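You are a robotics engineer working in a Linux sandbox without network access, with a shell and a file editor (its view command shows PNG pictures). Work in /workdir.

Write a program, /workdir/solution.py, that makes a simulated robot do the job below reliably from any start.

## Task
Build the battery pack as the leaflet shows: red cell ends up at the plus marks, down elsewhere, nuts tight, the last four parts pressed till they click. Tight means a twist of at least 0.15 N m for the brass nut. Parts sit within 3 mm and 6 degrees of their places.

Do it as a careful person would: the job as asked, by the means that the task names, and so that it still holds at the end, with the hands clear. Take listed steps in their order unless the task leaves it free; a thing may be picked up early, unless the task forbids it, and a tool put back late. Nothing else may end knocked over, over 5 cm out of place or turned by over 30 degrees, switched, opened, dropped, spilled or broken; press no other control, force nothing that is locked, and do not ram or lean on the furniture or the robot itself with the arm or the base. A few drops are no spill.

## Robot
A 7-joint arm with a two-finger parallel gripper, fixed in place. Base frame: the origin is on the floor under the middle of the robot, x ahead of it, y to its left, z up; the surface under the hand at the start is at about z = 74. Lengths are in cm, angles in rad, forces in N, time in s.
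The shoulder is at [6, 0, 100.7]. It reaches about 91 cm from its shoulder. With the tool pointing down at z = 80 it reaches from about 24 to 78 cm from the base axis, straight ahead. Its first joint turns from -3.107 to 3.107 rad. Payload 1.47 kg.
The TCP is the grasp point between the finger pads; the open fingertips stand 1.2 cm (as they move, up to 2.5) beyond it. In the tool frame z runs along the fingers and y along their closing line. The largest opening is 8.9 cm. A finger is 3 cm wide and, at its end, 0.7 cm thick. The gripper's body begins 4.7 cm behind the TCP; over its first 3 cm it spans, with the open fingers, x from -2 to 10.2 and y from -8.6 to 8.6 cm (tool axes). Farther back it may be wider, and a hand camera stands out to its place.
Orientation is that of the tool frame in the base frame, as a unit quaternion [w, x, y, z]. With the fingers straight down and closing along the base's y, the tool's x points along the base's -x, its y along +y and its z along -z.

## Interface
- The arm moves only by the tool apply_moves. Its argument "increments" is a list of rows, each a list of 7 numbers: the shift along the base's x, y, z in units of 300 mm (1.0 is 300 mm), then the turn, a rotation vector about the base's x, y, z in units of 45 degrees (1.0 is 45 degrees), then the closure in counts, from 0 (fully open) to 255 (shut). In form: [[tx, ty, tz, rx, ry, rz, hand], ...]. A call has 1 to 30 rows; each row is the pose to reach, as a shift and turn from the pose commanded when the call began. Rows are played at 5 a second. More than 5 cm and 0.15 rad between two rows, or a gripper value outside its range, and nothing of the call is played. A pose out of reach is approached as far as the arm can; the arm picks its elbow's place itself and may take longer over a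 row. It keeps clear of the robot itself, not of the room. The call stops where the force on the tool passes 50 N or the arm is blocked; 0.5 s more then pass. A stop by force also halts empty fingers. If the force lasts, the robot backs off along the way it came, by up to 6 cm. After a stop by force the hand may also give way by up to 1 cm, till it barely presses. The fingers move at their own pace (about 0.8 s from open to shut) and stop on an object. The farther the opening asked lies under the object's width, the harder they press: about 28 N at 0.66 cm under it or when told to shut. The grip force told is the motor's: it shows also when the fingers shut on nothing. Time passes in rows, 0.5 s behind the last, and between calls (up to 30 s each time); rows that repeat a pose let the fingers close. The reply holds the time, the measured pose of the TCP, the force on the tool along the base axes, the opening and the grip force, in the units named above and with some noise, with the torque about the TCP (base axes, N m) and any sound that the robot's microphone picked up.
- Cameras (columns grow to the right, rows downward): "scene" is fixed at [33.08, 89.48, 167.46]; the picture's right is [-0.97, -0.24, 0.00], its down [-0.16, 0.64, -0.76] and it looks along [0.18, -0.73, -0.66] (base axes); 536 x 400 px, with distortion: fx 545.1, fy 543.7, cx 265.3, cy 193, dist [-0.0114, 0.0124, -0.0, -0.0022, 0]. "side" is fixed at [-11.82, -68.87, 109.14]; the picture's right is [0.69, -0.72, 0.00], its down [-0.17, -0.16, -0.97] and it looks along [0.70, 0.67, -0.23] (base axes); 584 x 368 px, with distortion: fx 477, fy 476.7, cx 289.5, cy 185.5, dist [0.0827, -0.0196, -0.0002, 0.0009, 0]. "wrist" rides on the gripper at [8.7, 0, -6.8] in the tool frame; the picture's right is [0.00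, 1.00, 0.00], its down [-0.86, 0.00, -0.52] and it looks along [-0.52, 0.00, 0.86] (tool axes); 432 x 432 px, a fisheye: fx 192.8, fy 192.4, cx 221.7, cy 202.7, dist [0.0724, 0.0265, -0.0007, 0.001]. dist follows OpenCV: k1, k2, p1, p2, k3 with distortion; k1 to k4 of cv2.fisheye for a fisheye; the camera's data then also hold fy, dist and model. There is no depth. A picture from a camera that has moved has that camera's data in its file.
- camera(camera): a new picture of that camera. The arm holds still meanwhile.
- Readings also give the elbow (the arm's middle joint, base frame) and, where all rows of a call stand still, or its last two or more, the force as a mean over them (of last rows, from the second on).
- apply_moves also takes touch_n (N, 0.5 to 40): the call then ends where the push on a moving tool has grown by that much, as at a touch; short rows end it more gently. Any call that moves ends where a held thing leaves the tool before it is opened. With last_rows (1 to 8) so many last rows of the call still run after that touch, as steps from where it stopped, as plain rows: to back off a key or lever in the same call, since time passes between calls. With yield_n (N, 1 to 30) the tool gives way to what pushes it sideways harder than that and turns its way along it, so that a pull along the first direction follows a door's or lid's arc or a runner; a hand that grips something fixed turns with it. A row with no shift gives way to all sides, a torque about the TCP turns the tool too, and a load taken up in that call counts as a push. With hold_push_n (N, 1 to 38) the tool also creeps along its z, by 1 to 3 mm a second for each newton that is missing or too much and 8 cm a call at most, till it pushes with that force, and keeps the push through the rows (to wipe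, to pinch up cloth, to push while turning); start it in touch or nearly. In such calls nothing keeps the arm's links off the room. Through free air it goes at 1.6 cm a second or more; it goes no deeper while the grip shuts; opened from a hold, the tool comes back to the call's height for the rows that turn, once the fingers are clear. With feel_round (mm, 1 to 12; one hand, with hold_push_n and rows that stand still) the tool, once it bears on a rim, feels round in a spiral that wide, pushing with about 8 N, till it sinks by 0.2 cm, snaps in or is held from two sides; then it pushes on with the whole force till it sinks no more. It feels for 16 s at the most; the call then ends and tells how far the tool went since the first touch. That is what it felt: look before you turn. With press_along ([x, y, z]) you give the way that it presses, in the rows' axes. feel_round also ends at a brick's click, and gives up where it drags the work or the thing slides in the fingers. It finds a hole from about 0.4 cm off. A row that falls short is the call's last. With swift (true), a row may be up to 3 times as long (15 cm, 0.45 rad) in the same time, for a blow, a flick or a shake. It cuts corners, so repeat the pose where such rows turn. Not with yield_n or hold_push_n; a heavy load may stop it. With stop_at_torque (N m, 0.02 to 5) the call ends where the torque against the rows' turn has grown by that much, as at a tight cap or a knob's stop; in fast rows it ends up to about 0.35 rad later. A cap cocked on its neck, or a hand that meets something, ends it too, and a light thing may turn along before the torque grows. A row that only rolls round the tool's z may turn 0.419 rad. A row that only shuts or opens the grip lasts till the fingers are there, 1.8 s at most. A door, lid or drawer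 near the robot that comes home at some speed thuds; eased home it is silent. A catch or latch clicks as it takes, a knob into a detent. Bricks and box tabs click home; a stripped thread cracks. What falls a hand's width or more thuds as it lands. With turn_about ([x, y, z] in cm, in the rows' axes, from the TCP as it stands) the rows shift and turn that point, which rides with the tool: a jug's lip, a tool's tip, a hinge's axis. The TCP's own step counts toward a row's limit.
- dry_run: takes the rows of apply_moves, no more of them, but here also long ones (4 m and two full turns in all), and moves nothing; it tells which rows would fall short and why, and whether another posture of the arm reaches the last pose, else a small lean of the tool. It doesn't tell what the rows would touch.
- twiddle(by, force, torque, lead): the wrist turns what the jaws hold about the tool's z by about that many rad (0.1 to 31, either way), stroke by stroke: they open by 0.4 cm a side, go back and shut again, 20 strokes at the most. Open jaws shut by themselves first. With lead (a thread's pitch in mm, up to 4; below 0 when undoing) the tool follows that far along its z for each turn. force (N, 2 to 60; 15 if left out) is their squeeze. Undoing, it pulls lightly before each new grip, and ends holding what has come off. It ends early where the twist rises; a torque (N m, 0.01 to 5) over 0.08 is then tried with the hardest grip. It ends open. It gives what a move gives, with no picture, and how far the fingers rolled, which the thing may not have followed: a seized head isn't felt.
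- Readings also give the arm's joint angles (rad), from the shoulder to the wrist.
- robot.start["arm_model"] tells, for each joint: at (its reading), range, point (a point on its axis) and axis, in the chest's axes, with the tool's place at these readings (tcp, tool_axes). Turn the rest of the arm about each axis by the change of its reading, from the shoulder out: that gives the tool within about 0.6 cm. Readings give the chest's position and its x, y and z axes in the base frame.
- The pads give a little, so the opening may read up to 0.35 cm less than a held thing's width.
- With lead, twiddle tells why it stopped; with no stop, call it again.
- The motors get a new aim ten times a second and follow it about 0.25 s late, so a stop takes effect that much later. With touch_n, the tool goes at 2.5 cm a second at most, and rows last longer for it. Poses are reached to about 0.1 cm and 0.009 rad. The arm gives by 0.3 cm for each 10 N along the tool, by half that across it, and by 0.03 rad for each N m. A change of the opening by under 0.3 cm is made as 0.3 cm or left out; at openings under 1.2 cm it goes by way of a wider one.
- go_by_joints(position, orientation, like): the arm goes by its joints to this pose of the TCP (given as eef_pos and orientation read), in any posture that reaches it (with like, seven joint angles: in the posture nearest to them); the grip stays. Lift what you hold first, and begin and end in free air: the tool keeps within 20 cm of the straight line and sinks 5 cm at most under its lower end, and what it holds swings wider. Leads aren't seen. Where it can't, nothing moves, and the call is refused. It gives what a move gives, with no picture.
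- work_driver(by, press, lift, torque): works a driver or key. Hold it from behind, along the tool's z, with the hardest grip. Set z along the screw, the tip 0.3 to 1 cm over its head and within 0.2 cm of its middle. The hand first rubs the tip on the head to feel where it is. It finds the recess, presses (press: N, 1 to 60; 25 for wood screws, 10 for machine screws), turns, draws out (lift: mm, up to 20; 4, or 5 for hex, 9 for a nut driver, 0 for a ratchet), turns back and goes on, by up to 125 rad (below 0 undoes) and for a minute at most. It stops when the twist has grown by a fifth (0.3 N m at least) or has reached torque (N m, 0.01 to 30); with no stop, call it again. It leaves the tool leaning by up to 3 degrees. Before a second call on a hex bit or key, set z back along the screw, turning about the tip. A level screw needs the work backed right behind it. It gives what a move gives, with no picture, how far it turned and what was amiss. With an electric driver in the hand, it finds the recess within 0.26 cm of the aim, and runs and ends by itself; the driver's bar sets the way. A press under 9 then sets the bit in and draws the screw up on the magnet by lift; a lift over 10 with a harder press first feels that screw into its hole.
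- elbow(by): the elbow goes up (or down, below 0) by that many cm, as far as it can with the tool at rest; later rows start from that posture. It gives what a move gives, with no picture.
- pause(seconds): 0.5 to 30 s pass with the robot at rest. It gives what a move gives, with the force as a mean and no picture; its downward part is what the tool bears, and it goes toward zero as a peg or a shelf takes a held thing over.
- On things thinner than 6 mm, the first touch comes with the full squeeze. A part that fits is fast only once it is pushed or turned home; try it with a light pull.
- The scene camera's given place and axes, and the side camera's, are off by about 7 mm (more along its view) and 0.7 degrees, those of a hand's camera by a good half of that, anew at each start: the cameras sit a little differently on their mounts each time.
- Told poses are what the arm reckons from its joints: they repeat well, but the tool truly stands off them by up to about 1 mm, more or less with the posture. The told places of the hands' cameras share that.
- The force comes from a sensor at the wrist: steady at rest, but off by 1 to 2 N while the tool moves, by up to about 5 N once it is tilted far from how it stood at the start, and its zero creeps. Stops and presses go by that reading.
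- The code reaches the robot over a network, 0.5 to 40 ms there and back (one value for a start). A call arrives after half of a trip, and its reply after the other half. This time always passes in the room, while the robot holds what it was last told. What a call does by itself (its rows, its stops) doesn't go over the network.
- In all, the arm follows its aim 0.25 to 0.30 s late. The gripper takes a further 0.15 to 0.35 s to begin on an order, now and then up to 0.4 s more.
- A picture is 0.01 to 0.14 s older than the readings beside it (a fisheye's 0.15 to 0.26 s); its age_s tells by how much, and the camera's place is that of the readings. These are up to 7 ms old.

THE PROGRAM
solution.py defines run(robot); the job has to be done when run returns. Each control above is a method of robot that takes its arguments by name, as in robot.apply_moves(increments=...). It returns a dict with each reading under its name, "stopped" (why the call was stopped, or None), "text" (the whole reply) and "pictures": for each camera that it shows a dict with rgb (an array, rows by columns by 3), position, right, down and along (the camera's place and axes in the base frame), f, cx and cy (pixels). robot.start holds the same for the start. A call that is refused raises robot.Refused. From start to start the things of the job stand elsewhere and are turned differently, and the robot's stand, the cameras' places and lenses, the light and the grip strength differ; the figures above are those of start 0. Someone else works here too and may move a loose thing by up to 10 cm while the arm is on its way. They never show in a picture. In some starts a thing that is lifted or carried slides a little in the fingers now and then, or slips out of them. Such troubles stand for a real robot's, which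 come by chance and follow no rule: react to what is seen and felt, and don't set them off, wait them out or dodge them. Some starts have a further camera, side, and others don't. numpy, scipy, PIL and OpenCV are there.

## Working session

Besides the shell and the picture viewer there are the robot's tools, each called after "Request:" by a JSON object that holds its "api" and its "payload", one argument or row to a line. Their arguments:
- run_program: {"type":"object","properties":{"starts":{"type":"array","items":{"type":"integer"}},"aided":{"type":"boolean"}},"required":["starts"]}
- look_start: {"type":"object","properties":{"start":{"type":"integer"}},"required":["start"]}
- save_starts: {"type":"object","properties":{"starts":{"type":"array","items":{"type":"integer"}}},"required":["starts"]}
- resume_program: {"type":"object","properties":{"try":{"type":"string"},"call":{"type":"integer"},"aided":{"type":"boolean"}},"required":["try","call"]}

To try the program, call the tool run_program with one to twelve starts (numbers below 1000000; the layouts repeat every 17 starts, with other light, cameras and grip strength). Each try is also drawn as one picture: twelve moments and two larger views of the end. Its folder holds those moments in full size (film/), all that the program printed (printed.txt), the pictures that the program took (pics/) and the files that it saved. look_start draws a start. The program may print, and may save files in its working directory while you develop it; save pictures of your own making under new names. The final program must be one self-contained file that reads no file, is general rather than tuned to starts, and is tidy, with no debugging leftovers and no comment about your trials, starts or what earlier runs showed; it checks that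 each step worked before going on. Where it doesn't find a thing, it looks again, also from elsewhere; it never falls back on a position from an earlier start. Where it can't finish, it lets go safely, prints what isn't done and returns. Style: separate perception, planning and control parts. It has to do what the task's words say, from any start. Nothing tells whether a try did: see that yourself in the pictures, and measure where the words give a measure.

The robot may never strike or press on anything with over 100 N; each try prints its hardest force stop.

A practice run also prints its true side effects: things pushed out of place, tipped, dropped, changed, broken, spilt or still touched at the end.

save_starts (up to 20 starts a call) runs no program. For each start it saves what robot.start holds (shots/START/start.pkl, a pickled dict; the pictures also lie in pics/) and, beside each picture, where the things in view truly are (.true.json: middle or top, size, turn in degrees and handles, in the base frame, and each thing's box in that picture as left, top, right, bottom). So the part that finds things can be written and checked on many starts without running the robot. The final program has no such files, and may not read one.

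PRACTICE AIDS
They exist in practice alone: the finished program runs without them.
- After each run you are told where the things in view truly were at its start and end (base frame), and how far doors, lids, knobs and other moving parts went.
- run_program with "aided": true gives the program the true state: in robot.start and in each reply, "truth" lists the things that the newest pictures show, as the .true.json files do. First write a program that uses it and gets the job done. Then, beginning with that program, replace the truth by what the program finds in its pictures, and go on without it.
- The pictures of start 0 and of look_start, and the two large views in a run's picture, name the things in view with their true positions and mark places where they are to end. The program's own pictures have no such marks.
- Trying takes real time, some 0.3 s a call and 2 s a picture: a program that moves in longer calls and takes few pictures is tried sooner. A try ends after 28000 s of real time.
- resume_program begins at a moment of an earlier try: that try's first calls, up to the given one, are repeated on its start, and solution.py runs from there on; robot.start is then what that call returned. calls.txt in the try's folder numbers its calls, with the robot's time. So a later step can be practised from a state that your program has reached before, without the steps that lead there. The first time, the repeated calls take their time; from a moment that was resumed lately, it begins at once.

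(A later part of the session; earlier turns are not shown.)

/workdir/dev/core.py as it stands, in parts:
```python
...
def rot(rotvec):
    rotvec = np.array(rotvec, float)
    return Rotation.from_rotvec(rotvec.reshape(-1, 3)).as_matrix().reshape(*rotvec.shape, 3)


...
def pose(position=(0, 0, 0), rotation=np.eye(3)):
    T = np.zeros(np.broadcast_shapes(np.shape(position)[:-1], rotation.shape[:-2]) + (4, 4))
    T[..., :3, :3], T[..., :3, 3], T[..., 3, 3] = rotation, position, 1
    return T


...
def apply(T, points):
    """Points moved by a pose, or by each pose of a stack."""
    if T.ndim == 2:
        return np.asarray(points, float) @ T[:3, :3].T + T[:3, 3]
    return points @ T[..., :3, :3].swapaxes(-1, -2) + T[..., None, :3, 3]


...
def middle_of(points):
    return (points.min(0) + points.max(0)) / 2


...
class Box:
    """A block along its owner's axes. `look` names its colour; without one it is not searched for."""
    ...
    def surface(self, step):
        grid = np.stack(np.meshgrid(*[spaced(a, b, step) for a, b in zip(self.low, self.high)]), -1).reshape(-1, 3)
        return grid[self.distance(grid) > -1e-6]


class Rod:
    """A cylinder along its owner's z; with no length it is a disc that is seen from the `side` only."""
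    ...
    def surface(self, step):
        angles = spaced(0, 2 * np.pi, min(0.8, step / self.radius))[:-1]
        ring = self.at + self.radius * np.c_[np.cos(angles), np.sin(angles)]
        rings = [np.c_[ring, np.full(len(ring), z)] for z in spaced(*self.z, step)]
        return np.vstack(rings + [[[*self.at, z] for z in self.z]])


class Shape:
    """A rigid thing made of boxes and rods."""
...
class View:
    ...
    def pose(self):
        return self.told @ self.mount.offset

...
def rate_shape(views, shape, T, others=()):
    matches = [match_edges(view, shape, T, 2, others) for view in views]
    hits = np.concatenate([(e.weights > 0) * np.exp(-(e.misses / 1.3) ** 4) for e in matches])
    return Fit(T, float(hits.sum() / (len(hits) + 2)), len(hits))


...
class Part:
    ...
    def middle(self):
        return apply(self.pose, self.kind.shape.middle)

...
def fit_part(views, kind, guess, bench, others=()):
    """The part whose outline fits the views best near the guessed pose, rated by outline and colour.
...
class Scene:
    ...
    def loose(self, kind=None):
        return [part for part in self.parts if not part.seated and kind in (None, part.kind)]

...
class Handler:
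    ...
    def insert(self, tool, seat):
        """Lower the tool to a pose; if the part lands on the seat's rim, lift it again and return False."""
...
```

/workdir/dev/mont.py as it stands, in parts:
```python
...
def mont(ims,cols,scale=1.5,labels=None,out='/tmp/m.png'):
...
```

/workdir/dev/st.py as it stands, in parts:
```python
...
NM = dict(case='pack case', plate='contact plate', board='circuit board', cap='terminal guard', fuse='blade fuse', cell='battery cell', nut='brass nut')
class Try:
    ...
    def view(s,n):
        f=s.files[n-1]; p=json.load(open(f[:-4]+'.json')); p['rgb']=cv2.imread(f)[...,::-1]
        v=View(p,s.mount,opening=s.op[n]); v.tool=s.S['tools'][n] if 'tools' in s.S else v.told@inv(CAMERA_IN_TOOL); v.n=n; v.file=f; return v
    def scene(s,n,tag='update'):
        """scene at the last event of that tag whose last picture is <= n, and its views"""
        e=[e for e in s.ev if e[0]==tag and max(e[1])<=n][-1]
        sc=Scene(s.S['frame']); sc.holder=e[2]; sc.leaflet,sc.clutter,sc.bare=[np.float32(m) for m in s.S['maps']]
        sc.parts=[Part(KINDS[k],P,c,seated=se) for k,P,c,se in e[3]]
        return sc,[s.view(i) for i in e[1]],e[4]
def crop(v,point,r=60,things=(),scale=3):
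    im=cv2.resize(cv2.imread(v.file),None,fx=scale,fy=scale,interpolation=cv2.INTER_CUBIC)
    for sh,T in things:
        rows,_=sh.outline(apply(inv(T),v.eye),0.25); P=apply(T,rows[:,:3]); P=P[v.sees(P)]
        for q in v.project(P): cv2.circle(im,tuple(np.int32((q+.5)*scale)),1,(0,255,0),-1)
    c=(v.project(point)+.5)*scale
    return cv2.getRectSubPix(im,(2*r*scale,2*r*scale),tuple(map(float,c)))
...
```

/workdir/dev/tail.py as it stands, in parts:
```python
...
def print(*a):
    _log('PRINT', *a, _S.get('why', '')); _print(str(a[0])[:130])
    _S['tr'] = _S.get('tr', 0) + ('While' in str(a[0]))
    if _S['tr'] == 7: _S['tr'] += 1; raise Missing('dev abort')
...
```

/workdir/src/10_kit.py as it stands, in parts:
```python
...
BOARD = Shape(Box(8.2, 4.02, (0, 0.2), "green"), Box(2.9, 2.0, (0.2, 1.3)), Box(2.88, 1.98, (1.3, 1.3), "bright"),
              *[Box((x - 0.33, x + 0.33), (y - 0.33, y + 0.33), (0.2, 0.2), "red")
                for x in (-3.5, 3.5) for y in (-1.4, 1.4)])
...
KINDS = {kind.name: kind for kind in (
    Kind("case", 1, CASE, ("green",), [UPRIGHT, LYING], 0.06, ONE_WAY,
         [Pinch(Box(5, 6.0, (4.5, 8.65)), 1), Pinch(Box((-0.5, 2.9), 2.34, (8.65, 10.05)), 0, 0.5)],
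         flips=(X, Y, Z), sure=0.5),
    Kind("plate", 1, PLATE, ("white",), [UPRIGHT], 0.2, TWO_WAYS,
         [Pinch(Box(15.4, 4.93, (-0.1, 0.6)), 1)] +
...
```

```bash
cd /workdir && cat src/70_job.py; cat dev/st.py dev/mk.sh dev/tail.py dev/resume.py
```

```text
# ======================================================================================================
# Control: the leaflet's steps
# ======================================================================================================


class Builder:
    """Works through the leaflet and checks each step before the next."""

    ATTEMPTS = 9

    def __init__(self, lookout):
        self.lookout, self.scene, self.planner = lookout, lookout.scene, lookout.planner
        self.handler = Handler(lookout)
        self.nuts = []

    def steps(self):
        steps = [(f"placing {seat.name}", functools.partial(self.seat, seat)) for seat in (*CELL_SEATS, PLATE_SEAT)]
        steps += [(f"screwing on {seat.name}", functools.partial(self.screw_on, seat)) for seat in NUT_SEATS]
        steps += [("tightening the nuts", self.tighten)]
        return steps + [(f"clicking in {seat.name}", functools.partial(self.click_in, seat)) for seat in CLICK_SEATS]

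    def seat(self, seat):
        """Bring a part into its seat, and return it once it is seen there."""
        for _ in range(self.ATTEMPTS):
            part = self.scene.part_in(seat)
            if part is not None:
                part.seated = True
                return part
            try:
                part = self.fetch(seat)
                self.advance(part, seat)
            except Trouble as trouble:
                print(f"While placing {seat.name}: {trouble}")
                if part is not None:
                    part.failures += 1
                self.lookout.inspect(vec(*self.lookout.arm.tool[:2, 3], self.scene.bench), around=12)
        raise Trouble(f"{seat.name} could not be placed")

    def fetch(self, seat):
        """The loose part that suits a seat best, freshly looked at. A fallen cell goes first, as it is in the way."""
        def awkwardness(part):
            uprightness = part.pose[:3, 2] @ seat.pose[:3, 2] if seat.kind.name == "cell" else 0
            distance = norm(part.middle - self.scene.holder[:3, 3])
            unfit = part.suspect or uprightness < -0.7
            return distance + 100 * part.failures + 50 * (uprightness > 0.7) + 400 * unfit

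        look_around = functools.partial(self.lookout.look_for, seat.kind)
        searches = [look_around, self.uncover, look_around]
        for _ in range(self.ATTEMPTS):
            part = min(self.scene.loose(seat.kind), key=awkwardness, default=None)
            if (part is None or awkwardness(part) > 300) and self.scene.lacks(seat.kind) and searches:
                searches.pop()()
            elif part is not None:
                last_resort = part.suspect
                if self.lookout.examine(part) and (last_resort or not part.suspect):
                    return part
        raise Missing(f"no {seat.kind.name} was found")

    def uncover(self):
        """Lay aside the parts that are propped up on something, which may be a missing part."""
        for part in self.scene.loose():
            if part.kind.flat and part.points[:, 2].max() > self.scene.bench + 2.1 and self.lookout.examine(part):
                self.lay_aside(part)

    def lay_aside(self, part):
        red_down = part.kind.name == "cell" and part.pose[2, 2] < -0.7
        plan, spot = next(self.planner.to_bench(part, OVERTURNED if red_down else UPRIGHT), None), part.middle
        if plan is None:
            raise Trouble(f"the {part.kind.name} cannot be gripped")
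        self.handler.transfer(part, plan)
        self.lookout.inspect(spot)

    def advance(self, part, seat):
        """Take the part to its seat, or to a spot from which that is easier, or clear the way to it."""
        blockers = self.scene.covers(part)
        if not blockers:
            plan = self.planner.next_step(part, seat)
            if plan:
                return self.handler.transfer(part, plan)
            blockers = sorted((p for p in self.scene.loose() if p is not part and p.distance(part) < 5),
                              key=part.distance)
        if not blockers:
            raise Trouble(f"the {part.kind.name} cannot be gripped")
        if self.lookout.examine(blockers[0]):
            self.lay_aside(blockers[0])

    def turn_nut(self, nut, angle, torque):
        """Turn a nut by the angle or till it meets the torque; returns how far it went and whether it met it."""
        total = 0.0
        for _ in range(self.ATTEMPTS):
            rolled, met = self.handler.screw(nut, angle - total, torque)
            total += rolled
            nut.pose[2, 3] = max(nut.pose[2, 3] - THREAD_PITCH * rolled / (2 * np.pi),
                                 self.scene.bench + TIGHT_NUT_HEIGHT)
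            if met or total > angle - 1.5:
                break
        return total, met

    def screw_on(self, seat):
        """Run a nut down to just over the plate; tightened alone, it would lever the plate off."""
        for _ in range(4):
            nut = self.seat(seat)
            gap = nut.middle[2] - self.scene.bench - TIGHT_NUT_HEIGHT
            if gap < 0.3:
                return self.nuts.append(nut)
            self.turn_nut(nut, 2 * np.pi * min(gap - 0.1, 0.5) / THREAD_PITCH, 0.05)
            nut.seated = False
            self.lookout.inspect(nut.middle)
        raise Trouble(f"{seat.name} does not take the thread")

    def tighten(self):
        """Snug both nuts, then tighten them in turn till both have met the torque in two rounds running."""
        for nut in self.nuts[::-1]:
            self.turn_nut(nut, 25, 0.05)
        met = []
        for _ in range(4):
            met += [self.turn_nut(nut, 12, TIGHT_TORQUE)[1] for nut in self.nuts]
            if met[-4:] == [True] * 4:
                return
        raise Trouble("the nuts do not get tight")

    def click_in(self, seat):
        for _ in range(3):
            part = self.seat(seat)
            clicked = self.handler.press(apply(part.pose, seat.button))
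            part.seated = False
            self.lookout.inspect(part.middle)
            if clicked and self.scene.part_in(seat):
                return self.seat(seat)
        raise Trouble(f"{seat.name} does not click")


def run(robot):
    arm = Arm(robot)
    lookout = Lookout(arm, Reach(robot.start))
    steps = [("the whole job", None)]
    try:
        lookout.find_holder()
        steps = Builder(lookout).steps()
        while steps:
            steps[0][1]()
            steps.pop(0)
        print("The battery pack is built.")
    except (Trouble, Missing) as trouble:
        print(f"Stopped: {trouble}. Not done: {', '.join(name for name, _ in steps)}.")
    arm.withdraw()
"""Load a try's state.pkl and pictures."""
import sys,glob,json,pickle,os,time; sys.path.insert(0,'/workdir/dev')
from core import *
np.set_printoptions(precision=2, suppress=True, linewidth=200)
NM = dict(case='pack case', plate='contact plate', board='circuit board', cap='terminal guard', fuse='blade fuse', cell='battery cell', nut='brass nut')
class Try:
    def __init__(s,name):
        s.dir='/workdir/runs/'+name; s.S=pickle.load(open(s.dir+'/state.pkl','rb')); s.ev=s.S['ev']
        s.mount=Mount(); s.mount.offset=s.S['offset']; s.mount.gain=s.S['gain']
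        s.files=sorted([f for f in glob.glob(s.dir+'/pics/*_wrist.png') if not f.endswith('/000_wrist.png')],key=lambda f:int(f.split('/')[-1].split('_')[0]))
        s.op=dict(s.S['views'])
        s.calls=[int(l.split()[0]) for l in open(s.dir+'/calls.txt') if 'camera' in l] if os.path.exists(s.dir+'/calls.txt') else []
    def view(s,n):
        f=s.files[n-1]; p=json.load(open(f[:-4]+'.json')); p['rgb']=cv2.imread(f)[...,::-1]
        v=View(p,s.mount,opening=s.op[n]); v.tool=s.S['tools'][n] if 'tools' in s.S else v.told@inv(CAMERA_IN_TOOL); v.n=n; v.file=f; return v
    def scene(s,n,tag='update'):
        """scene at the last event of that tag whose last picture is <= n, and its views"""
        e=[e for e in s.ev if e[0]==tag and max(e[1])<=n][-1]
        sc=Scene(s.S['frame']); sc.holder=e[2]; sc.leaflet,sc.clutter,sc.bare=[np.float32(m) for m in s.S['maps']]
        sc.parts=[Part(KINDS[k],P,c,seated=se) for k,P,c,se in e[3]]
        return sc,[s.view(i) for i in e[1]],e[4]
def crop(v,point,r=60,things=(),scale=3):
    im=cv2.resize(cv2.imread(v.file),None,fx=scale,fy=scale,interpolation=cv2.INTER_CUBIC)
    for sh,T in things:
        rows,_=sh.outline(apply(inv(T),v.eye),0.25); P=apply(T,rows[:,:3]); P=P[v.sees(P)]
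        for q in v.project(P): cv2.circle(im,tuple(np.int32((q+.5)*scale)),1,(0,255,0),-1)
    c=(v.project(point)+.5)*scale
    return cv2.getRectSubPix(im,(2*r*scale,2*r*scale),tuple(map(float,c)))
from mont import mont
def mapim(sc):
    h=sc.heights(); im=np.dstack([np.clip(sc.bare*120,0,255),np.clip(sc.clutter*80,0,255),np.clip((h>0)*70+h*7,0,255)]).astype(np.uint8); return im[::-1].copy()
def reach_of(n): return Reach(pickle.load(open(f'/workdir/shots/{n%17}/start.pkl','rb')))
Part.__repr__=lambda p:'%s%s t%.0f s%.2f'%(p.kind.name,p.middle,np.degrees(angle_between(p.pose[:3,2],Z)),p.score)
#!/bin/sh
# core.py = all of src; solution.py = core + dev logging tail (pass "final" for none)
cd /workdir; cat src/*.py > dev/core.py
if [ "$1" = final ]; then cp dev/core.py solution.py; else cat dev/core.py dev/tail.py > solution.py; fi


# ---------------- development logging ----------------
import time as _time, pickle as _pickle, traceback as _tb
np.set_printoptions(precision=2, suppress=True, linewidth=200)
_NM = dict(case='pack case', plate='contact plate', board='circuit board', cap='terminal guard', fuse='blade fuse', cell='battery cell', nut='brass nut')
_S = dict(t=0, n=0, truth=[], ev=[], views=[], t0=_time.time())
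_print = print
def _log(*a):
    with open('log.txt', 'a') as f: _print('%4.0f #%d' % (_S['t'], _S['n']), *a, file=f)
def print(*a):
    _log('PRINT', *a, _S.get('why', '')); _print(str(a[0])[:130])
    _S['tr'] = _S.get('tr', 0) + ('While' in str(a[0]))
    if _S['tr'] == 7: _S['tr'] += 1; raise Missing('dev abort')
def _cmp(kind, T):
    m = apply(T, kind.shape.middle); c = [t for t in _S['truth'] or [] if t['name'] == _NM[kind.name]]
    s = '%s %s t%.0f' % (kind.name, m, np.degrees(angle_between(T[:3, 2], Z)))
    if not c: return s
    t = min(c, key=lambda t: norm(vec(*t['centre']) - m))
    return s + ' err%s dt%.0f' % (m - t['centre'], np.degrees(angle_between(T[:3, 2], Z)) - t['tilt'])
def _wrap(cls, name, after=None, before=None):
    f = getattr(cls, name)
    def g(self, *a, **k):
        if before: before(self, *a, **k)
        r = f(self, *a, **k)
        if after: after(self, r, *a, **k)
        return r
    setattr(cls, name, g)
def _note(self, r, reading):
    _S['t'] = reading['time_s']; _S.setdefault('joints', []).append((_S['t'], self.joints, self.tool, self.force))
    for l in str(reading.get('text')).split('\n'):
        if 'out of reach' in l: _log('  SHORT', l[48:150], self.tool[:3, 3], self.joints)
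    if reading.get('heard') or (reading.get('stopped') and 'asked' not in reading['stopped']):
        _log('  EVENT', reading.get('heard'), str(reading.get('stopped'))[:110], self.tool[:3, 3], self.force, self.opening)
_wrap(Arm, 'note', _note)
_wrap(Arm, 'take_posture', lambda self, r, j: _log('  unwound', _S['j'], self.joints[:3]), lambda self, j: _S.update(j=self.joints[:3]))
def _look(self, v):
    _S['n'] += 1; v.n = _S['n']; _S['views'].append((v.n, v.opening)); _S.setdefault('tools', {})[v.n] = v.tool
_wrap(Arm, 'look', _look)
def _state(sc): return [(p.kind.name, p.pose.copy(), p.score, p.seated) for p in sc.parts]
def _dump(tag, sc, views, extra=None):
    _S['ev'].append((tag, [v.n for v in views], sc.holder, _state(sc), extra))
    _pickle.dump(dict(ev=_S['ev'], tools=_S['tools'], joints=_S['joints'], views=_S['views'], offset=views[0].mount.offset, gain=views[0].mount.gain,
                      maps=[np.float16(m) for m in (sc.leaflet, sc.clutter, sc.bare)], frame=sc.raster.frame), open('state.pkl', 'wb'))
def _pre(self, views, centre, near, far):
    _S['before'] = list(self.parts); _dump('update', self, views, (centre, near, far))
def _upd(self, r, views, centre, near, far):
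    _dump('after', self, views, _S['truth'])
    for p in _S['before']:
        if p not in self.parts: _log('  LOST', _cmp(p.kind, p.pose))
    if far > 30: return _log('survey', ' '.join('%s%.0f' % (p.kind.name[:4], 100 * p.score) for p in self.parts), 'holder', self.holder[:3, 3], 'real %.0f' % (_time.time() - _S['t0']))
    for p in self.loose():
        if p not in _S['before'] or norm(p.middle[:2] - centre[:2]) < 1.2: _log('  seen' if p in _S['before'] else '  NEW', _cmp(p.kind, p.pose), 's%.2f' % p.score)
_wrap(Scene, 'update', _upd, _pre)
def _tr(self, part, plan, depth=None):
    g = inv(part.pose) @ plan.pick
    _log('transfer' if plan.seat else 'STAGE', part.kind.name, 'c%.1f w%.1f tilt %.0f/%.0f' % (plan.cost, plan.width, np.degrees(angle_between(plan.pick[:3, 2], -Z)), np.degrees(angle_between((plan.goal @ g)[:3, 2], -Z))), 'to', plan.goal[:3, 3], 'real %.0f' % (_time.time() - _S['t0']))
_wrap(Handler, 'transfer', None, _tr)
_fih = fit_in_hand
def fit_in_hand(view, kind, held):
    f = _fih(view, kind, held); _S['ev'].append(('hand', [view.n], kind.name, held, _S['truth']))
    if f is not held: _log('  hand d%s' % difference(f, held), _cmp(kind, view.tool @ f).split('] ', 1)[1], 'w', view.opening)
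    return f
_wrap(Handler, 'insert', lambda self, r, tool, depth: _log('  in probes 1 ' if r else '  BLOCKED', difference(self.arm.tool, tool)[:3], self.arm.force))
def _scr(self, r, nut, a, t):
    if _S['truth']: self.arm.look()
    _log('  screw %.1f %.2f' % (a, t), r, [(x['yaw'], x['centre'][2]) for x in _S['truth'] or [] if x['name'] == 'brass nut' and norm(vec(*x['centre']) - nut.middle) < 2])
_wrap(Handler, 'screw', _scr)
_wrap(Handler, 'press', lambda self, r, p: _log('  press', r))
_wrap(Handler, 'holds', lambda self, r, w: r or _log('  nohold', w, self.arm.opening, self.arm.closure, self.arm.tool[:3, 3]))
_run = run
def run(robot):
    cam = robot.camera
    def camera(**k):
        r = cam(**k); _S['truth'] = r.get('truth'); return r
    class R:
        def __getattr__(self, n): return camera if n == 'camera' else getattr(robot, n)
    try: _run(R())
    except Exception: _log(_tb.format_exc()); raise
    _log('END real %.0f' % (_time.time() - _S['t0']))
# usage: python dev/resume.py start-number >> solution.py   (gives a resumed run the start's model)
import pickle,sys
s=pickle.load(open('/workdir/shots/%d/start.pkl'%(int(sys.argv[1])%17),'rb'))
print('\nS0='+repr({k:s[k] for k in('arm_model','chest position','chest axes')})+'''
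_run2=run
def run(robot):
    for k,v in {**S0,'pictures':{}}.items():
        if not robot.start.get(k): robot.start[k]=v
    _run2(robot)
''')
```

```bash
cd /workdir && cat > /tmp/a.py <<'E'
import sys; sys.path.insert(0,'dev')
from st import *
ims=[]
for name,n,kind in (('045_start132',29,'plate'),('045_start132',45,'board'),('045_start130',61,'board'),('046_start130',25,'cap')):
    t=Try(name); sc,views,ex=t.scene(n,'after')
    p=[p for p in sc.parts if p.kind.name==kind]
    print(name,n,[v.n for v in views],p,[ (x['centre'],x['tilt']) for x in ex or [] if x['name']==NM[kind]])
    for v in views: ims.append(crop(v,p[0].middle,r=75 if kind=='plate' else 50,scale=2 if kind=='plate' else 3))
mont(ims,6)
E
python /tmp/a.py; cat dev/mont.py
```

```text
045_start132 29 [27, 28, 29] [plate[ 39.2  -31.32  75.76] t24 s0.99] [([39.7, -31.3, 74.8], 155)]
045_start132 45 [43, 44, 45] [board[29.32 42.97 75.67] t1 s0.55] [([29.3, 43.0, 74.6], 180)]
045_start130 61 [59, 60, 61] [board[45.23 30.58 75.66] t1 s0.55] []
046_start130 25 [23, 24, 25] [cap[ 26.6  -44.32  74.8 ] t0 s0.82] []
import sys,cv2,numpy as np
def mont(ims,cols,scale=1.5,labels=None,out='/tmp/m.png'):
    o=[]
    for i,im in enumerate(ims):
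        im=cv2.resize(im,None,fx=scale,fy=scale,interpolation=cv2.INTER_CUBIC)
        if o and im.shape!=o[0].shape: im=cv2.resize(im,o[0].shape[1::-1])
        if labels: cv2.putText(im,str(labels[i]),(5,18),0,0.6,(0,255,255),2)
        o.append(im)
    while len(o)%cols: o.append(o[0]*0)
    cv2.imwrite(out,np.vstack([np.hstack(o[i:i+cols]) for i in range(0,len(o),cols)]))
if __name__=='__main__':
    cols=int(sys.argv[1]); sc=float(sys.argv[2]); fs=sys.argv[3:]
    mont([cv2.imread(f) for f in fs],cols,sc,[f.split('/')[-1][:-4] for f in fs])
```

View /tmp/m.png

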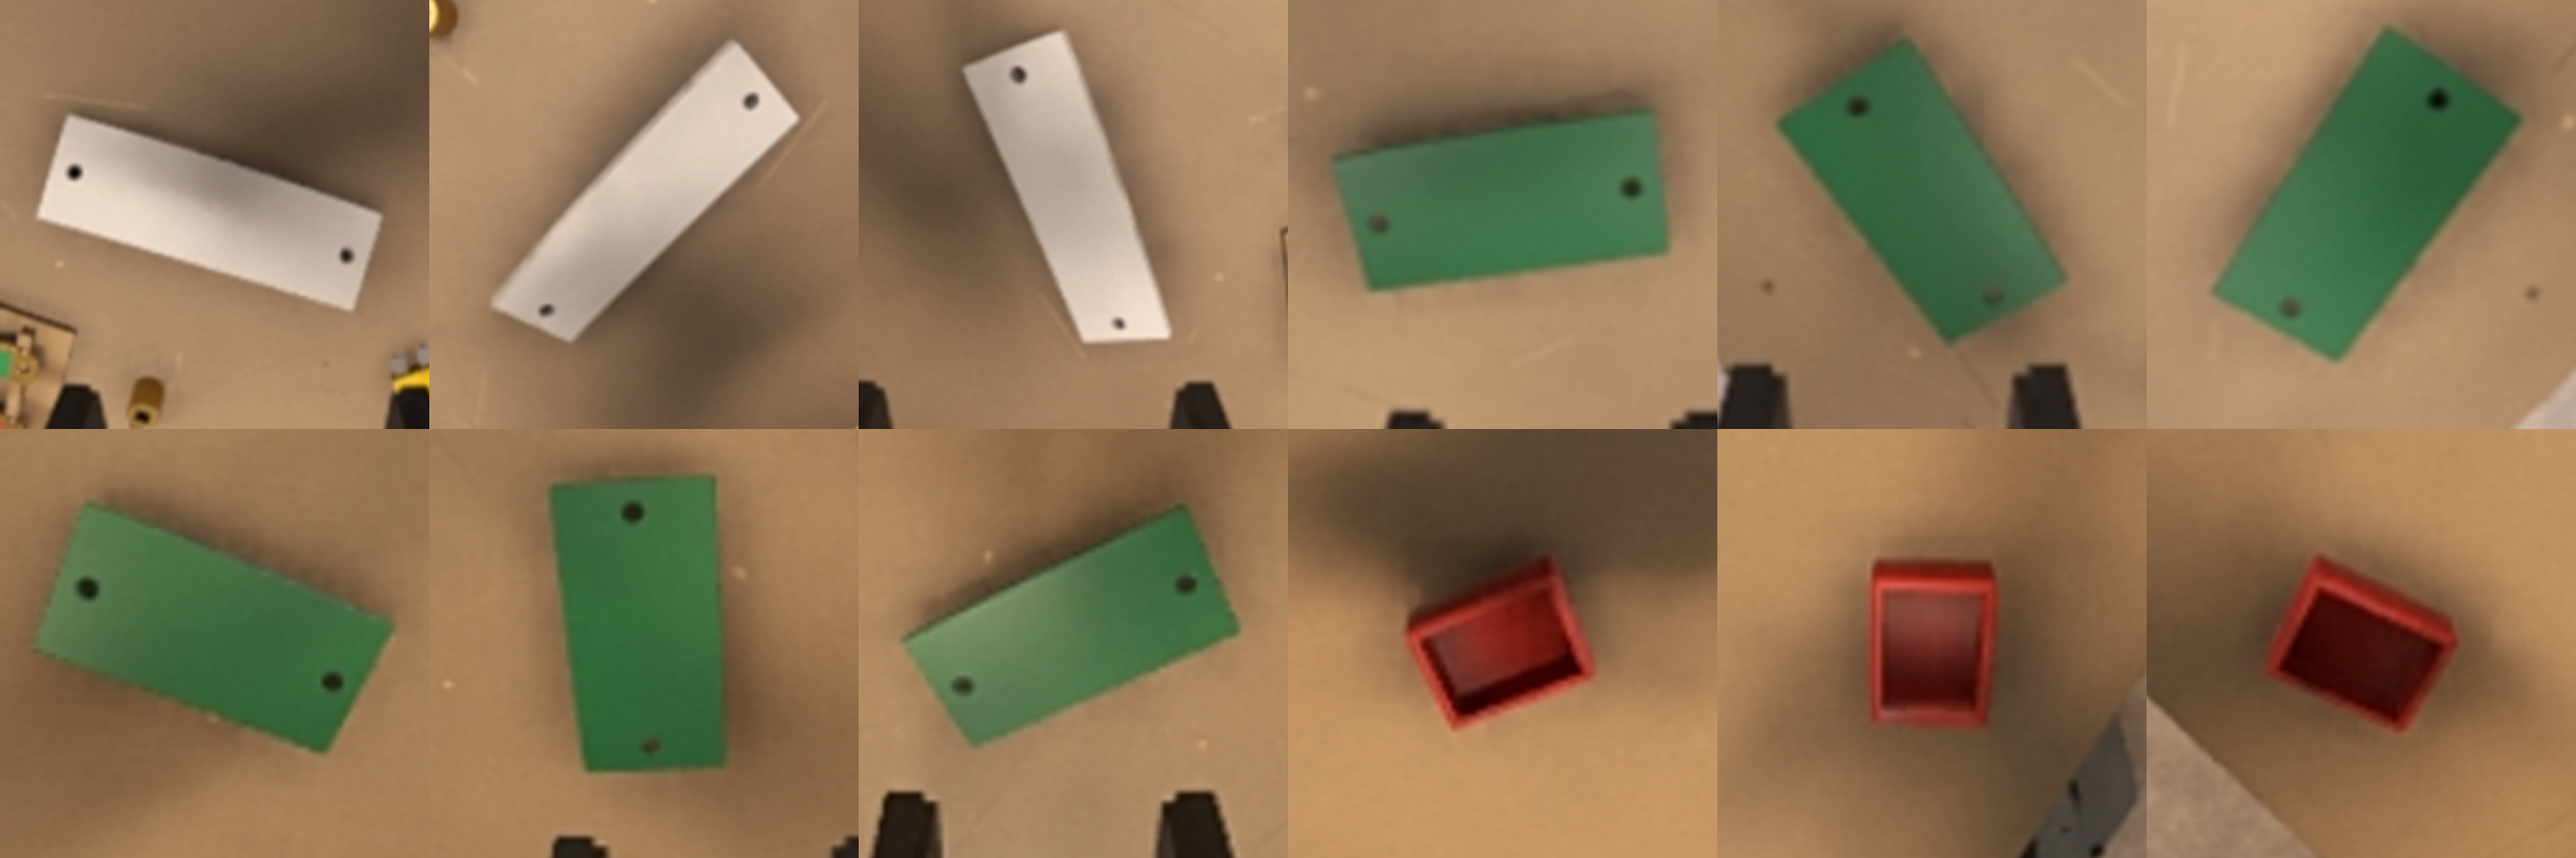

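```bash
cd /workdir && cat > dev/t_marks.py <<'E'
import sys; sys.path.insert(0,'dev')
from st import *
M=dict(plate=[Shape(*[Box((x-0.4,x+0.4),3.7,(0.62,0.62),l) for x in 2.35*np.arange(-2,3)]) for l in ('dark','bright')],
       board=[Shape(*BOARD.solids[2:])],
       cap=[Shape(Box(a,b,(0,0),'dark')) for a,b in ((3.4,2.45),(3.3,2.35))],
       nut=[Shape(Rod(1.2,-0.72,l,side=-1)) for l in ('dark','bright')])
def flipped(kind,T):
    m=middle_of(kind.body); return T@pose(m,rot(np.pi*X))@pose(-m)
for name in sys.argv[1:]:
    name=name.split('/')[-1]
    try: t=Try(name)
    except Exception as e: continue
    out=[]
    for i,e in enumerate(t.ev):
        if e[0]!='update' or len(e[1])!=3: continue
        c=e[4][0]; a=t.ev[i+1] if i+1<len(t.ev) else None
        if a is None or a[0]!='after': continue
        parts=[Part(KINDS[k],P,s,seated=se) for k,P,s,se in a[3]]
        for p in parts:
            if p.kind.name in M and norm(p.middle[:2]-c[:2])<3 and norm(p.middle[:2]-a[2][:2,3])>9 and abs(p.pose[2,2])>0.6:
                views=[t.view(n) for n in e[1]]
                T=max([p.pose,flipped(p.kind,p.pose)],key=lambda T:apply(T,M[p.kind.name][0].middle)[2])
                others=[(q.kind.shape,q.pose) for q in parts if q is not p]
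                f=[rate_shape(views,m,T,others) for m in M[p.kind.name]]
                out.append('%s#%d %s(%d)'%(p.kind.name[:2],e[1][-1],'/'.join('%.0f'%(100*x.score) for x in f),f[0].count))
    print(name,' '.join(out))
E
cat dev/par.sh; sh dev/par.sh dev/t_marks.py runs/037* runs/040* runs/045* runs/046* runs/047* runs/035*
```

```text
#!/bin/sh
# par.sh script args... : two at a time
s=$1; shift; echo "$@" | tr ' ' '\n' | sed 's#runs/##' | OMP_NUM_THREADS=1 xargs -P2 -n1 python $s
037_start101 pl#104 46/33(420) nu#125 0/0(39) bo#144 83(198) ca#183 0/0(114)
037_start72 pl#104 70/24(480) bo#112 62(172) nu#112 18/4(13) bo#115 66(178) nu#115 9/1(14) bo#120 94(198) nu#123 7/0(41) nu#126 7/0(41) nu#129 17/0(41) nu#142 17/0(41) bo#161 96(198) ca#206 0/0(114)
037_start73 pl#104 34/61(440) nu#112 7/1(39) nu#125 5/0(39) bo#145 86(186) ca#175 0/0(114)
037_start85 pl#119 51/21(420) nu#127 4/1(37) nu#134 6/0(37) nu#147 3/0(36) bo#166 79(158) bo#171 92(186) bo#174 92(186) ca#204 0/0(108)
037_start86 pl#104 51/37(450) nu#112 5/1(39) nu#125 5/0(39) bo#144 93(198) ca#182 1/0(114)
037_start88 pl#119 69/6(510) nu#127 2/0(40) nu#140 0/0(39) bo#159 85(178) ca#189 1/0(102)
037_start91 pl#105 53/31(450) nu#113 8/0(39) nu#127 5/1(39) nu#149 64/12(39) nu#152 49/20(39) bo#167 84(198) ca#205 1/0(110)
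037_start93 pl#104 93/2(450) nu#112 0/0(39) nu#125 5/0(39) bo#144 94(198) ca#166 5/2(114)
037_start94 pl#104 70/24(450) pl#108 86/10(440) pl#111 82/13(450) pl#115 47/31(425) pl#118 50/35(420) pl#122 47/35(420) pl#125 49/37(420)
037_start95 pl#105 61/21(450) nu#113 3/0(39) nu#126 2/0(39) bo#145 93(190) ca#184 4/4(102)
040_start120 nu#47 3/1(38)
040_start121 pl#104 46/29(450) nu#112 0/0(42) nu#125 2/0(42) bo#145 91(200) ca#183 0/0(114)
040_start123 pl#110 69/21(450) bo#118 63(167) nu#118 7/3(15) bo#121 62(178) nu#121 7/3(13) bo#126 94(190) nu#129 3/2(38) nu#132 3/0(39) nu#145 2/1(39) bo#164 93(192) ca#202 1/0(114)
040_start126 pl#104 44/25(450) pl#113 42/26(450) pl#116 43/27(450) pl#125 44/24(450) pl#128 44/24(450) pl#137 41/25(450) pl#140 44/23(450) pl#149 43/22(450) pl#152 46/23(450) pl#161 42/23(450) pl#164 45/25(450) pl#173 44/23(450) pl#176 45/25(450)
040_start128 pl#104 67/20(450) nu#112 2/0(39) nu#125 0/0(39) bo#144 86(198) ca#182 0/0(114)
040_start131 pl#104 58/28(450) nu#112 8/1(39) nu#125 3/2(39) bo#144 92(198) ca#191 2/0(114)
040_start130 pl#104 73/14(470) nu#112 14/0(39) nu#119 12/0(39) nu#123 3/0(39) nu#126 5/0(39) nu#139 12/0(39) nu#143 8/0(39) nu#146 10/1(39) bo#165 83(198) ca#204 1/0(114)
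040_start132 pl#143 76/18(444) pl#148 56/21(450)
040_start133 pl#104 59/20(510) nu#112 9/1(42) nu#125 16/0(41) bo#144 83(204) ca#207 0/1(114)
040_start134 pl#119 53/37(420) nu#127 3/0(39) nu#143 8/0(36) bo#162 87(185) ca#192 3/2(102)
040_start86 pl#104 51/38(450) nu#112 10/0(39) nu#125 5/0(39) bo#144 93(198) ca#182 1/0(114)
040_start94 pl#104 69/23(450) nu#112 27/0(39) nu#125 13/0(39) bo#144 85(198) ca#182 1/2(104)
045_start130 pl#24 76/14(460) pl#29 63/22(450) pl#32 61/26(450) pl#37 61/28(450) pl#40 61/27(450) pl#45 61/27(450) bo#48 84(198) bo#53 92(196) bo#56 93(198) bo#61 0(200) ca#64 1/0(126) ca#69 0/0(126) ca#72 0/1(126) ca#77 0/0(126) ca#80 0/0(126) nu#84 12/0(39)
045_start132 pl#24 77/18(450) pl#29 0/0(390) bo#32 96(198) bo#37 97(198) bo#40 96(198) bo#45 0(200) ca#48 0/0(126) ca#53 0/0(126) ca#56 0/0(126) ca#61 0/0(126) ca#64 0/0(126) ca#69 0/0(126)
046_start130 ca#25 79/70(126) nu#33 15/1(39) nu#38 7/0(39) nu#41 14/1(39)
047_start130 nu#25 7/0(39) nu#30 10/1(39) nu#33 10/1(39)
035_start70 pl#103 61/25(450) nu#111 11/0(42) nu#124 12/0(42) bo#143 91(198) ca#181 1/0(114)
035_start72 pl#103 70/23(480) nu#111 19/0(41) nu#124 45/10(42)
035_start75 pl#103 37/32(450) nu#124 0/0(42) bo#143 83(198) ca#173 4/1(114)
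035_start79 pl#118 75/14(470) nu#126 7/0(39) nu#139 7/0(39) bo#158 86(198) ca#196 0/0(114)
035_start80 pl#103 68/25(450) nu#111 4/0(39) nu#124 2/0(39) bo#143 91(198) ca#195 0/0(108)
035_start82 pl#103 63/18(450) nu#111 0/2(39) nu#124 7/0(39) nu#131 3/0(39) bo#150 84(198) bo#154 86(198) bo#157 83(198) ca#195 0/0(114)
035_start84 pl#103 77/6(420) pl#110 67/12(420) nu#132 3/5(39) bo#151 89(198) ca#190 5/4(114)
```

```bash
cd /workdir && grep -n "nut\|screw" runs/037_start91/log.txt | cut -c1-170 | head -50; cat > /tmp/a.py <<'E'
import sys; sys.path.insert(0,'dev')
from st import *
ims=[]
for name,n in (('037_start91',127),('037_start91',149),('037_start91',152),('040_start94',112)):
    t=Try(name); sc,views,ex=t.scene(n,'after'); _,_,(c,_,_)=t.scene(n)
    p=min(sc.loose(KINDS['nut']),key=lambda p:norm(p.middle-c))
    print(name,n,p,[ (x['centre'],x['tilt']) for x in ex or [] if x['name']==NM['nut']])
    for v in views: ims.append(crop(v,p.middle,r=25,scale=5))
mont(ims,6,1)
E
python /tmp/a.py
```

```text
1:  82 #21 survey plat99 cap98 nut96 nut96 boar95 fuse95 case90 cell88 cell88 cell87 cell85 cell82 cell79 cell79 cell76 cell73 cell71 holder [57.53 -6.87 74.  ] real 236
56: 834 #113   seen nut [65.03 -0.63 74.73] t0 err[-0.07  0.07  0.03] dt0 s0.94
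57: 834 #113 transfer nut c1.0 w2.2 tilt 0/0 to [57.52 -0.26 83.75] real 774
59: 881 #118   seen nut [57.52 -0.28 83.73] t0 err[-0.08  0.12  0.03] dt0 s0.94
60: 954 #119   screw 31.4 0.05 (10.455, False) [(-95.0, 83.6)]
61:1031 #120   screw 21.0 0.05 (16.057, False) [(63.0, 83.3)]
62:1067 #121   screw 4.9 0.05 (4.904, False) [(142.0, 83.2)]
63:1080 #124   seen nut [57.53 -0.33 83.23] t0 err[-0.07  0.07  0.03] dt0 s0.95
64:1094 #127   seen nut [66.02  4.9  74.73] t0 err[-0.08  0.1   0.03] dt0 s0.94
65:1094 #127 transfer nut c0.4 w2.2 tilt 0/0 to [ 57.51 -13.46  83.75] real 1059
67:1117 #128 PRINT While placing the right nut: stopped in row 12: the held thing left the tool; the commanded pose is now the measured one
70:1185 #146 survey boar91 fuse92 case85 cell87 cell73 cell85 cell73 cell81 cell82 cell72 cell82 cell66 cell85 plat98 nut95 cap96 nut81 holder [57.51 -6.86 74.  ] real 11
71:1210 #149   seen nut [78.34 -1.33 74.32] t0 err[-0.06  0.17 -0.38] dt-180 s0.84
72:1224 #152   seen nut [78.31 -1.32 74.39] t2 err[-0.09  0.18 -0.31] dt-178 s0.85
73:1224 #152 transfer nut c1.4 w2.2 tilt 5/7 to [ 57.51 -13.46  83.75] real 1152
75:1274 #157   seen nut [ 57.53 -13.49  83.34] t1 err[-0.07  0.11 -0.36] dt-179 s0.83
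76:1351 #158   screw 25.0 0.05 (19.373, False) [(1.0, 83.4)]
77:1388 #159   screw 5.6 0.05 (5.62, False) [(38.0, 83.3)]
78:1440 #160   screw 25.0 0.05 (6.51, True) [(91.0, 83.1)]
79:1467 #161   screw 12.0 0.21 (0.908, True) [(59.0, 83.1)]
80:1530 #162   screw 12.0 0.21 (11.24, True) [(108.0, 83.1)]
81:1554 #163   screw 12.0 0.21 (0.017, True) [(60.0, 83.1)]
82:1575 #164   screw 12.0 0.21 (0.017, True) [(107.0, 83.1)]
037_start91 127 nut[66.02  4.9  74.73] t0 s0.94 [([66.1, 4.8, 74.7], 0), ([57.6, -0.4, 83.2], 0)]
037_start91 149 nut[78.34 -1.33 74.32] t0 s0.84 [([78.4, -1.5, 74.7], 180), ([57.6, -0.4, 83.2], 0)]
037_start91 152 nut[78.31 -1.32 74.39] t2 s0.85 [([78.4, -1.5, 74.7], 180), ([57.6, -0.4, 83.2], 0)]
040_start94 112 nut[66.9   6.   74.79] t0 s0.92 [([66.9, 6.0, 74.7], 0), ([76.6, 1.3, 74.7], 0)]
```

View /tmp/m.png

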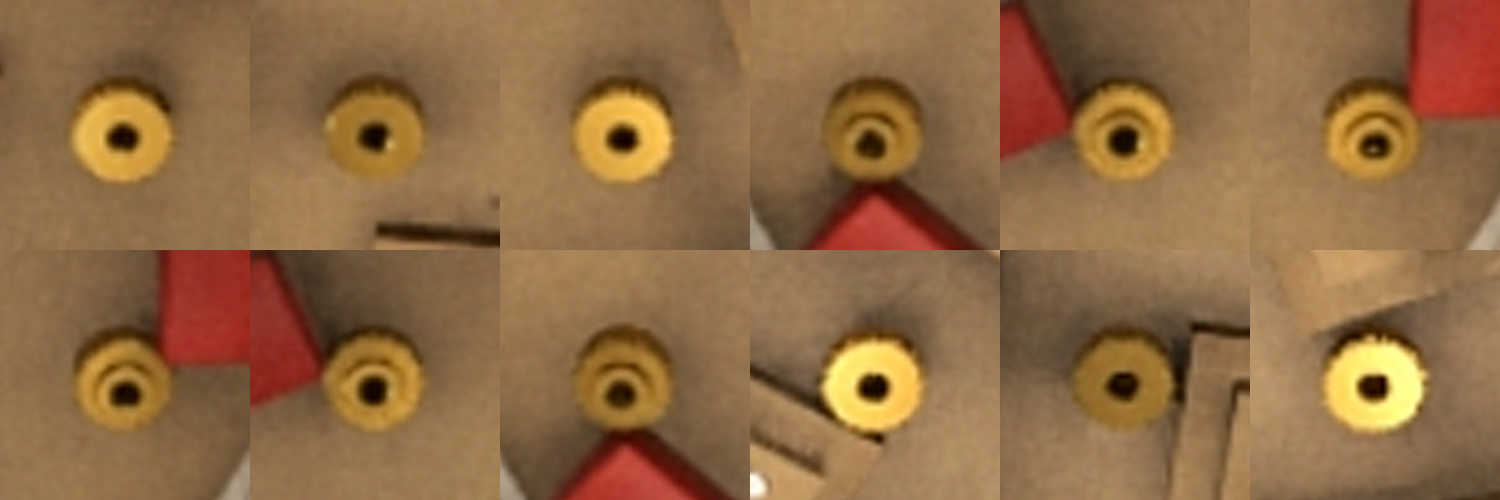

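```bash
cd /workdir
cat > dev/t_marks2.py <<'E'
import sys; sys.path.insert(0,'dev')
from st import *
M=[Shape(Rod(1.2,-0.72,l,side=-1)) for l in ('dark','bright')]+[Shape(Rod(1.2,(-0.72,-0.38),'dark'))]
def flipped(kind,T):
    m=middle_of(kind.shape.solids[0].surface(1)); return T@pose(m,rot(np.pi*X))@pose(-m)
for name in sys.argv[1:]:
    name=name.split('/')[-1]
    try: t=Try(name)
    except Exception as e: continue
    out=[]
    for i,e in enumerate(t.ev):
        if e[0]!='update' or len(e[1])!=3: continue
        c=e[4][0]; a=t.ev[i+1] if i+1<len(t.ev) else None
        if a is None or a[0]!='after': continue
        parts=[Part(KINDS[k],P,s,seated=se) for k,P,s,se in a[3]]
        for p in parts:
            if p.kind.name=='nut' and norm(p.middle[:2]-c[:2])<3 and norm(p.middle[:2]-a[2][:2,3])>9 and abs(p.pose[2,2])>0.6:
                views=[t.view(n) for n in e[1]]
                T=flipped(p.kind,p.pose)
                others=[(q.kind.shape,q.pose) for q in parts if q is not p]
                g=[fit_part(views,p.kind,G,a[2][2,3],others) for G in (p.pose,T)]
                f=[rate_shape(views,m,T,others) for m in M]
                out.append('#%d %s(%.0f>%.0f)'%(e[1][-1],'/'.join('%.0f'%(100*x.score) for x in f),100*g[0].score,100*g[1].score))
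    print(name,' '.join(out))
E
sh dev/par.sh dev/t_marks2.py runs/037* runs/040* runs/045* runs/046* runs/047* runs/035* runs/034* runs/031*
```

```text
037_start101 #125 9/0/0(93>61)
037_start73 #112 29/0/16(95>66) #125 24/0/7(95>67)
037_start72 #112 41/0/25(84>67) #115 39/0/19(87>64) #123 19/0/9(95>67) #126 22/0/7(95>67) #129 31/2/15(92>64) #142 42/2/21(92>64)
037_start85 #127 22/0/5(94>64) #134 19/0/8(93>67) #147 21/0/10(94>64)
037_start86 #112 20/0/13(94>67) #125 21/0/6(94>62)
037_start88 #127 7/0/2(89>64) #140 5/0/0(94>68)
037_start91 #113 22/0/5(94>60) #127 33/0/16(94>66) #149 36/11/44(84>74) #152 28/13/30(85>74)
037_start93 #112 8/0/0(95>61) #125 11/0/2(93>65)
037_start94 
040_start120 #47 24/0/5(90>61)
037_start95 #113 4/0/2(91>67) #126 2/0/0(91>68)
040_start121 #112 4/0/0(94>70) #125 5/0/4(91>68)
040_start126 
040_start123 #118 34/0/12(90>69) #121 30/6/18(90>63) #129 6/0/5(92>67) #132 13/0/3(92>60) #145 10/0/0(92>64)
040_start128 #112 9/0/0(92>63) #125 12/0/0(95>69)
040_start131 #112 27/0/16(95>68) #125 25/0/7(94>61)
040_start132 
040_start130 #112 24/1/15(89>65) #119 25/2/13(95>66) #123 31/0/11(91>63) #126 19/0/6(94>64) #139 25/1/7(93>64) #143 25/1/6(93>64) #146 23/0/9(92>63)
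040_start133 #112 25/2/7(94>65) #125 32/0/22(95>63)
040_start134 #127 6/0/0(95>71) #143 16/0/3(89>62)
040_start86 #112 26/0/16(93>61) #125 14/0/3(93>64)
045_start130 #84 27/0/10(92>62)
040_start94 #112 26/0/19(91>62) #125 33/0/15(94>64)
045_start132 
046_start130 #33 26/0/14(92>61) #38 16/0/8(93>69) #41 26/0/7(94>61)
047_start130 #25 16/0/2(95>62) #30 25/0/14(94>62) #33 26/0/7(93>65)
035_start70 #111 30/0/15(94>64) #124 23/1/4(91>65)
035_start72 #111 26/2/10(94>63) #124 46/0/41(66>48)
035_start75 #124 16/1/0(88>64)
035_start79 #126 21/0/3(92>63) #139 20/0/5(93>64)
035_start80 #111 13/0/2(90>65) #124 12/0/1(92>68)
035_start82 #111 24/0/5(93>65) #124 23/0/5(95>68) #131 22/0/7(96>67)
035_start84 #132 6/2/4(95>66)
034_start56 #163 6/0/5(95>69) #170 15/0/10(94>70)
034_start58 
034_start55 #226 29/9/6(92>58) #229 16/6/6(92>63) #237 24/1/14(94>66) #240 29/0/9(95>65) #253 24/1/7(94>63)
034_start63 #53 8/0/1(93>65) #85 6/0/4(94>66) #141 6/0/2(94>65) #148 7/0/0(92>59) #155 8/0/0(93>62) #179 7/0/3(95>65) #192 8/0/2(92>65)
034_start65 #220 26/0/12(92>68) #227 20/0/5(94>65) #240 16/0/3(93>67) #247 25/19/22(83>69)
031_start34 #111 24/0/13(95>64) #124 17/0/3(94>64)
034_start62 #313 28/4/8(92>66) #320 24/0/6(91>66) #320 28/22/19(74>63) #333 33/14/31(77>66) #337 29/3/39(77>64) #340 26/18/17(77>64) #344 23/6/26(79>66) #347 28/4/33(77>68) #351 26/12/30(77>68) #354 27/1/27(79>66) #358 26/7/29(80>66) #361 25/19/22(77>64) #365 28/12/37(76>66) #368 37/9/37(81>69) #372 21/11/20(77>66) #375 35/11/27(80>67) #379 36/18/40(78>64) #382 30/10/30(75>64) #386 25/7/30(76>70) #389 30/5/40(76>63)
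031_start35 #112 14/0/4(95>66) #126 14/0/7(95>69)
031_start40 #112 13/0/0(90>58) #125 15/0/0(93>67)
031_start38 #112 25/1/8(89>72) #115 15/7/6(92>71) #123 6/0/2(92>67) #126 4/0/0(93>66) #139 7/0/0(92>67)
031_start45 #111 13/0/2(94>68) #124 7/0/0(94>69)
031_start47 #124 22/0/7(93>62)
031_start48 
031_start49 #113 26/0/12(94>66) #126 25/0/7(93>66)
```

```bash
cd /workdir && sed -i "s/^M=.*/M=[Shape(Rod(d,-0.39,'dark',side=-1)) for d in (1.25,1.4,1.55)]/; s/g=\[fit_part.*/g=[p,p]/; s/(%.0f>%.0f)/(%.1f)/; s/,100\*g\[0\].score,100\*g\[1\].score/,p.middle[2]-a[2][2,3]/" dev/t_marks2.py && sh dev/par.sh dev/t_marks2.py runs/037* runs/040* runs/045* runs/046* runs/047* runs/035* runs/034* runs/031* | cut -c1-400
```

```text
037_start101 #125 0/2/0(0.7)
037_start72 #112 13/20/17(0.7) #115 1/31/10(0.7) #123 9/14/5(0.7) #126 0/13/8(0.7) #129 11/25/14(0.7) #142 23/27/9(0.7)
037_start73 #112 10/6/10(0.7) #125 8/8/6(0.7)
037_start85 #127 7/14/9(0.7) #134 2/0/4(0.7) #147 0/2/2(0.7)
037_start86 #112 9/10/3(0.7) #125 9/15/7(0.7)
037_start88 #127 4/2/0(0.7) #140 0/0/0(0.7)
037_start91 #113 2/9/13(0.7) #127 5/9/12(0.7) #149 54/45/39(0.3) #152 46/37/27(0.4)
037_start93 #112 2/0/0(0.7) #125 2/8/2(0.7)
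037_start94 
037_start95 #113 0/2/1(0.7) #126 2/3/4(0.7)
040_start120 #47 2/10/3(0.7)
040_start121 #112 0/0/0(0.7) #125 4/6/3(0.7)
040_start123 #118 3/0/19(0.7) #121 6/16/7(0.7) #129 7/2/2(0.7) #132 4/6/2(0.7) #145 1/4/6(0.7)
040_start126 
040_start128 #112 2/2/3(0.7) #125 0/4/0(0.7)
040_start130 #112 18/12/10(0.7) #119 7/11/7(0.7) #123 11/6/2(0.7) #126 8/11/4(0.7) #139 13/16/8(0.7) #143 16/10/3(0.7) #146 7/11/10(0.7)
040_start131 #112 11/17/16(0.7) #125 7/12/5(0.7)
040_start132 
040_start133 #112 9/21/11(0.7) #125 18/19/10(0.7)
040_start134 #127 5/4/5(0.7) #143 8/10/11(0.7)
040_start86 #112 9/19/7(0.7) #125 14/5/6(0.7)
040_start94 #112 10/16/7(0.7) #125 10/17/12(0.7)
045_start130 #84 18/14/9(0.7)
045_start132 
046_start130 #33 17/25/8(0.7) #38 14/11/7(0.7) #41 11/14/6(0.7)
047_start130 #25 7/17/7(0.7) #30 14/17/10(0.7) #33 7/11/7(0.7)
035_start70 #111 20/18/9(0.8) #124 18/14/5(0.8)
035_start72 #111 14/17/9(0.8) #124 48/36/24(1.3)
035_start75 #124 0/0/0(0.8)
035_start79 #126 9/6/2(0.8) #139 0/14/6(0.8)
035_start80 #111 5/6/6(0.9) #124 0/0/3(0.9)
035_start82 #111 9/2/0(0.8) #124 2/4/5(0.8) #131 7/8/5(0.8)
035_start84 #132 2/2/4(0.8)
034_start55 #226 4/10/9(0.8) #229 0/3/2(0.8) #237 13/7/10(0.8) #240 9/6/9(0.8) #253 18/17/7(0.8)
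034_start56 #163 4/3/7(0.8) #170 2/6/2(0.8)
034_start58 
034_start63 #53 4/2/5(0.8) #85 2/8/1(0.8) #141 4/6/0(0.8) #148 0/2/1(0.8) #155 2/0/1(0.8) #179 0/2/3(0.8) #192 2/2/2(0.8)
034_start62 #313 9/8/8(0.8) #320 9/10/3(0.8) #320 22/25/23(0.8) #333 32/41/25(0.8) #337 42/42/28(0.6) #340 25/33/23(0.8) #344 39/39/23(0.6) #347 46/36/24(0.6) #351 33/41/33(0.6) #354 34/36/28(0.5) #358 32/37/30(0.5) #361 36/31/23(0.8) #365 37/39/28(0.6) #368 35/48/33(0.8) #372 39/36/30(0.6) #375 32/36/26(0.8) #379 44/41/28(0.5) #382 33/38/33(0.5) #386 36/40/27(0.6) #389 43/38/32(0.6)
034_start65 #220 14/13/5(0.8) #227 11/8/2(0.8) #240 5/2/4(0.8) #247 27/23/30(0.5)
031_start34 #111 14/11/6(0.8) #124 9/7/2(0.8)
031_start35 #112 5/4/5(0.8) #126 5/2/2(0.8)
031_start38 #112 19/22/17(0.9) #115 0/4/11(0.8) #123 0/0/2(0.8) #126 0/0/2(0.8) #139 2/0/2(0.8)
031_start40 #112 1/2/2(0.8) #125 0/6/0(0.8)
031_start45 #111 6/3/1(0.8) #124 1/2/0(0.8)
031_start47 #124 7/9/6(0.8)
031_start48 
031_start49 #113 3/10/8(0.8) #126 7/12/3(0.8)
```

```bash
cd /workdir && grep -h "#247\|#333\|#337" runs/034_start65/log.txt runs/034_start62/log.txt | grep nut | cut -c1-150; grep -l "nut.*dt-1[67]" runs/*/log.txt; cat > /tmp/a.py <<'E'
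import sys; sys.path.insert(0,'dev')
from st import *
ims=[]
for name,n in (('034_start65',247),('034_start62',333)):
    t=Try(name); sc,views,ex=t.scene(n,'after'); _,_,(c,_,_)=t.scene(n)
    p=min(sc.loose(KINDS['nut']),key=lambda p:norm(p.middle-c))
    print(name,n,p,[ (x['centre'],x['tilt']) for x in ex or [] if x['name']==NM['nut']])
    for v in views: ims.append(crop(v,p.middle,r=25,scale=5))
mont(ims,6,1)
E
python /tmp/a.py
```

```text
2067 #247   seen nut [66.85 -3.25 74.52] t1 err[ 0.05  0.05 -0.18] dt-179 s0.88
2067 #247 transfer nut c0.4 w2.2 tilt 1/0 to [57.59  1.48 83.77] real 1360
2848 #333   seen nut [68.78  8.25 74.74] t0 err[-0.02 -0.05  0.04] dt-180 s0.76
2848 #333 transfer nut c0.9 w2.2 tilt 0/0 to [ 57.49 -13.67  83.74] real 2030
2878 #337   seen nut [68.75  8.27 74.53] t0 err[-0.05 -0.03 -0.17] dt-180 s0.79
runs/034_start62/log.txt
runs/034_start65/log.txt
runs/037_start91/log.txt
034_start65 247 nut[66.85 -3.25 74.53] t1 s0.88 [([57.6, 14.6, 83.3], 0), ([66.8, -3.3, 74.7], 180)]
034_start62 333 nut[68.78  8.25 74.75] t0 s0.76 [([57.6, -0.4, 83.3], 0), ([68.8, 8.3, 74.7], 180)]
```

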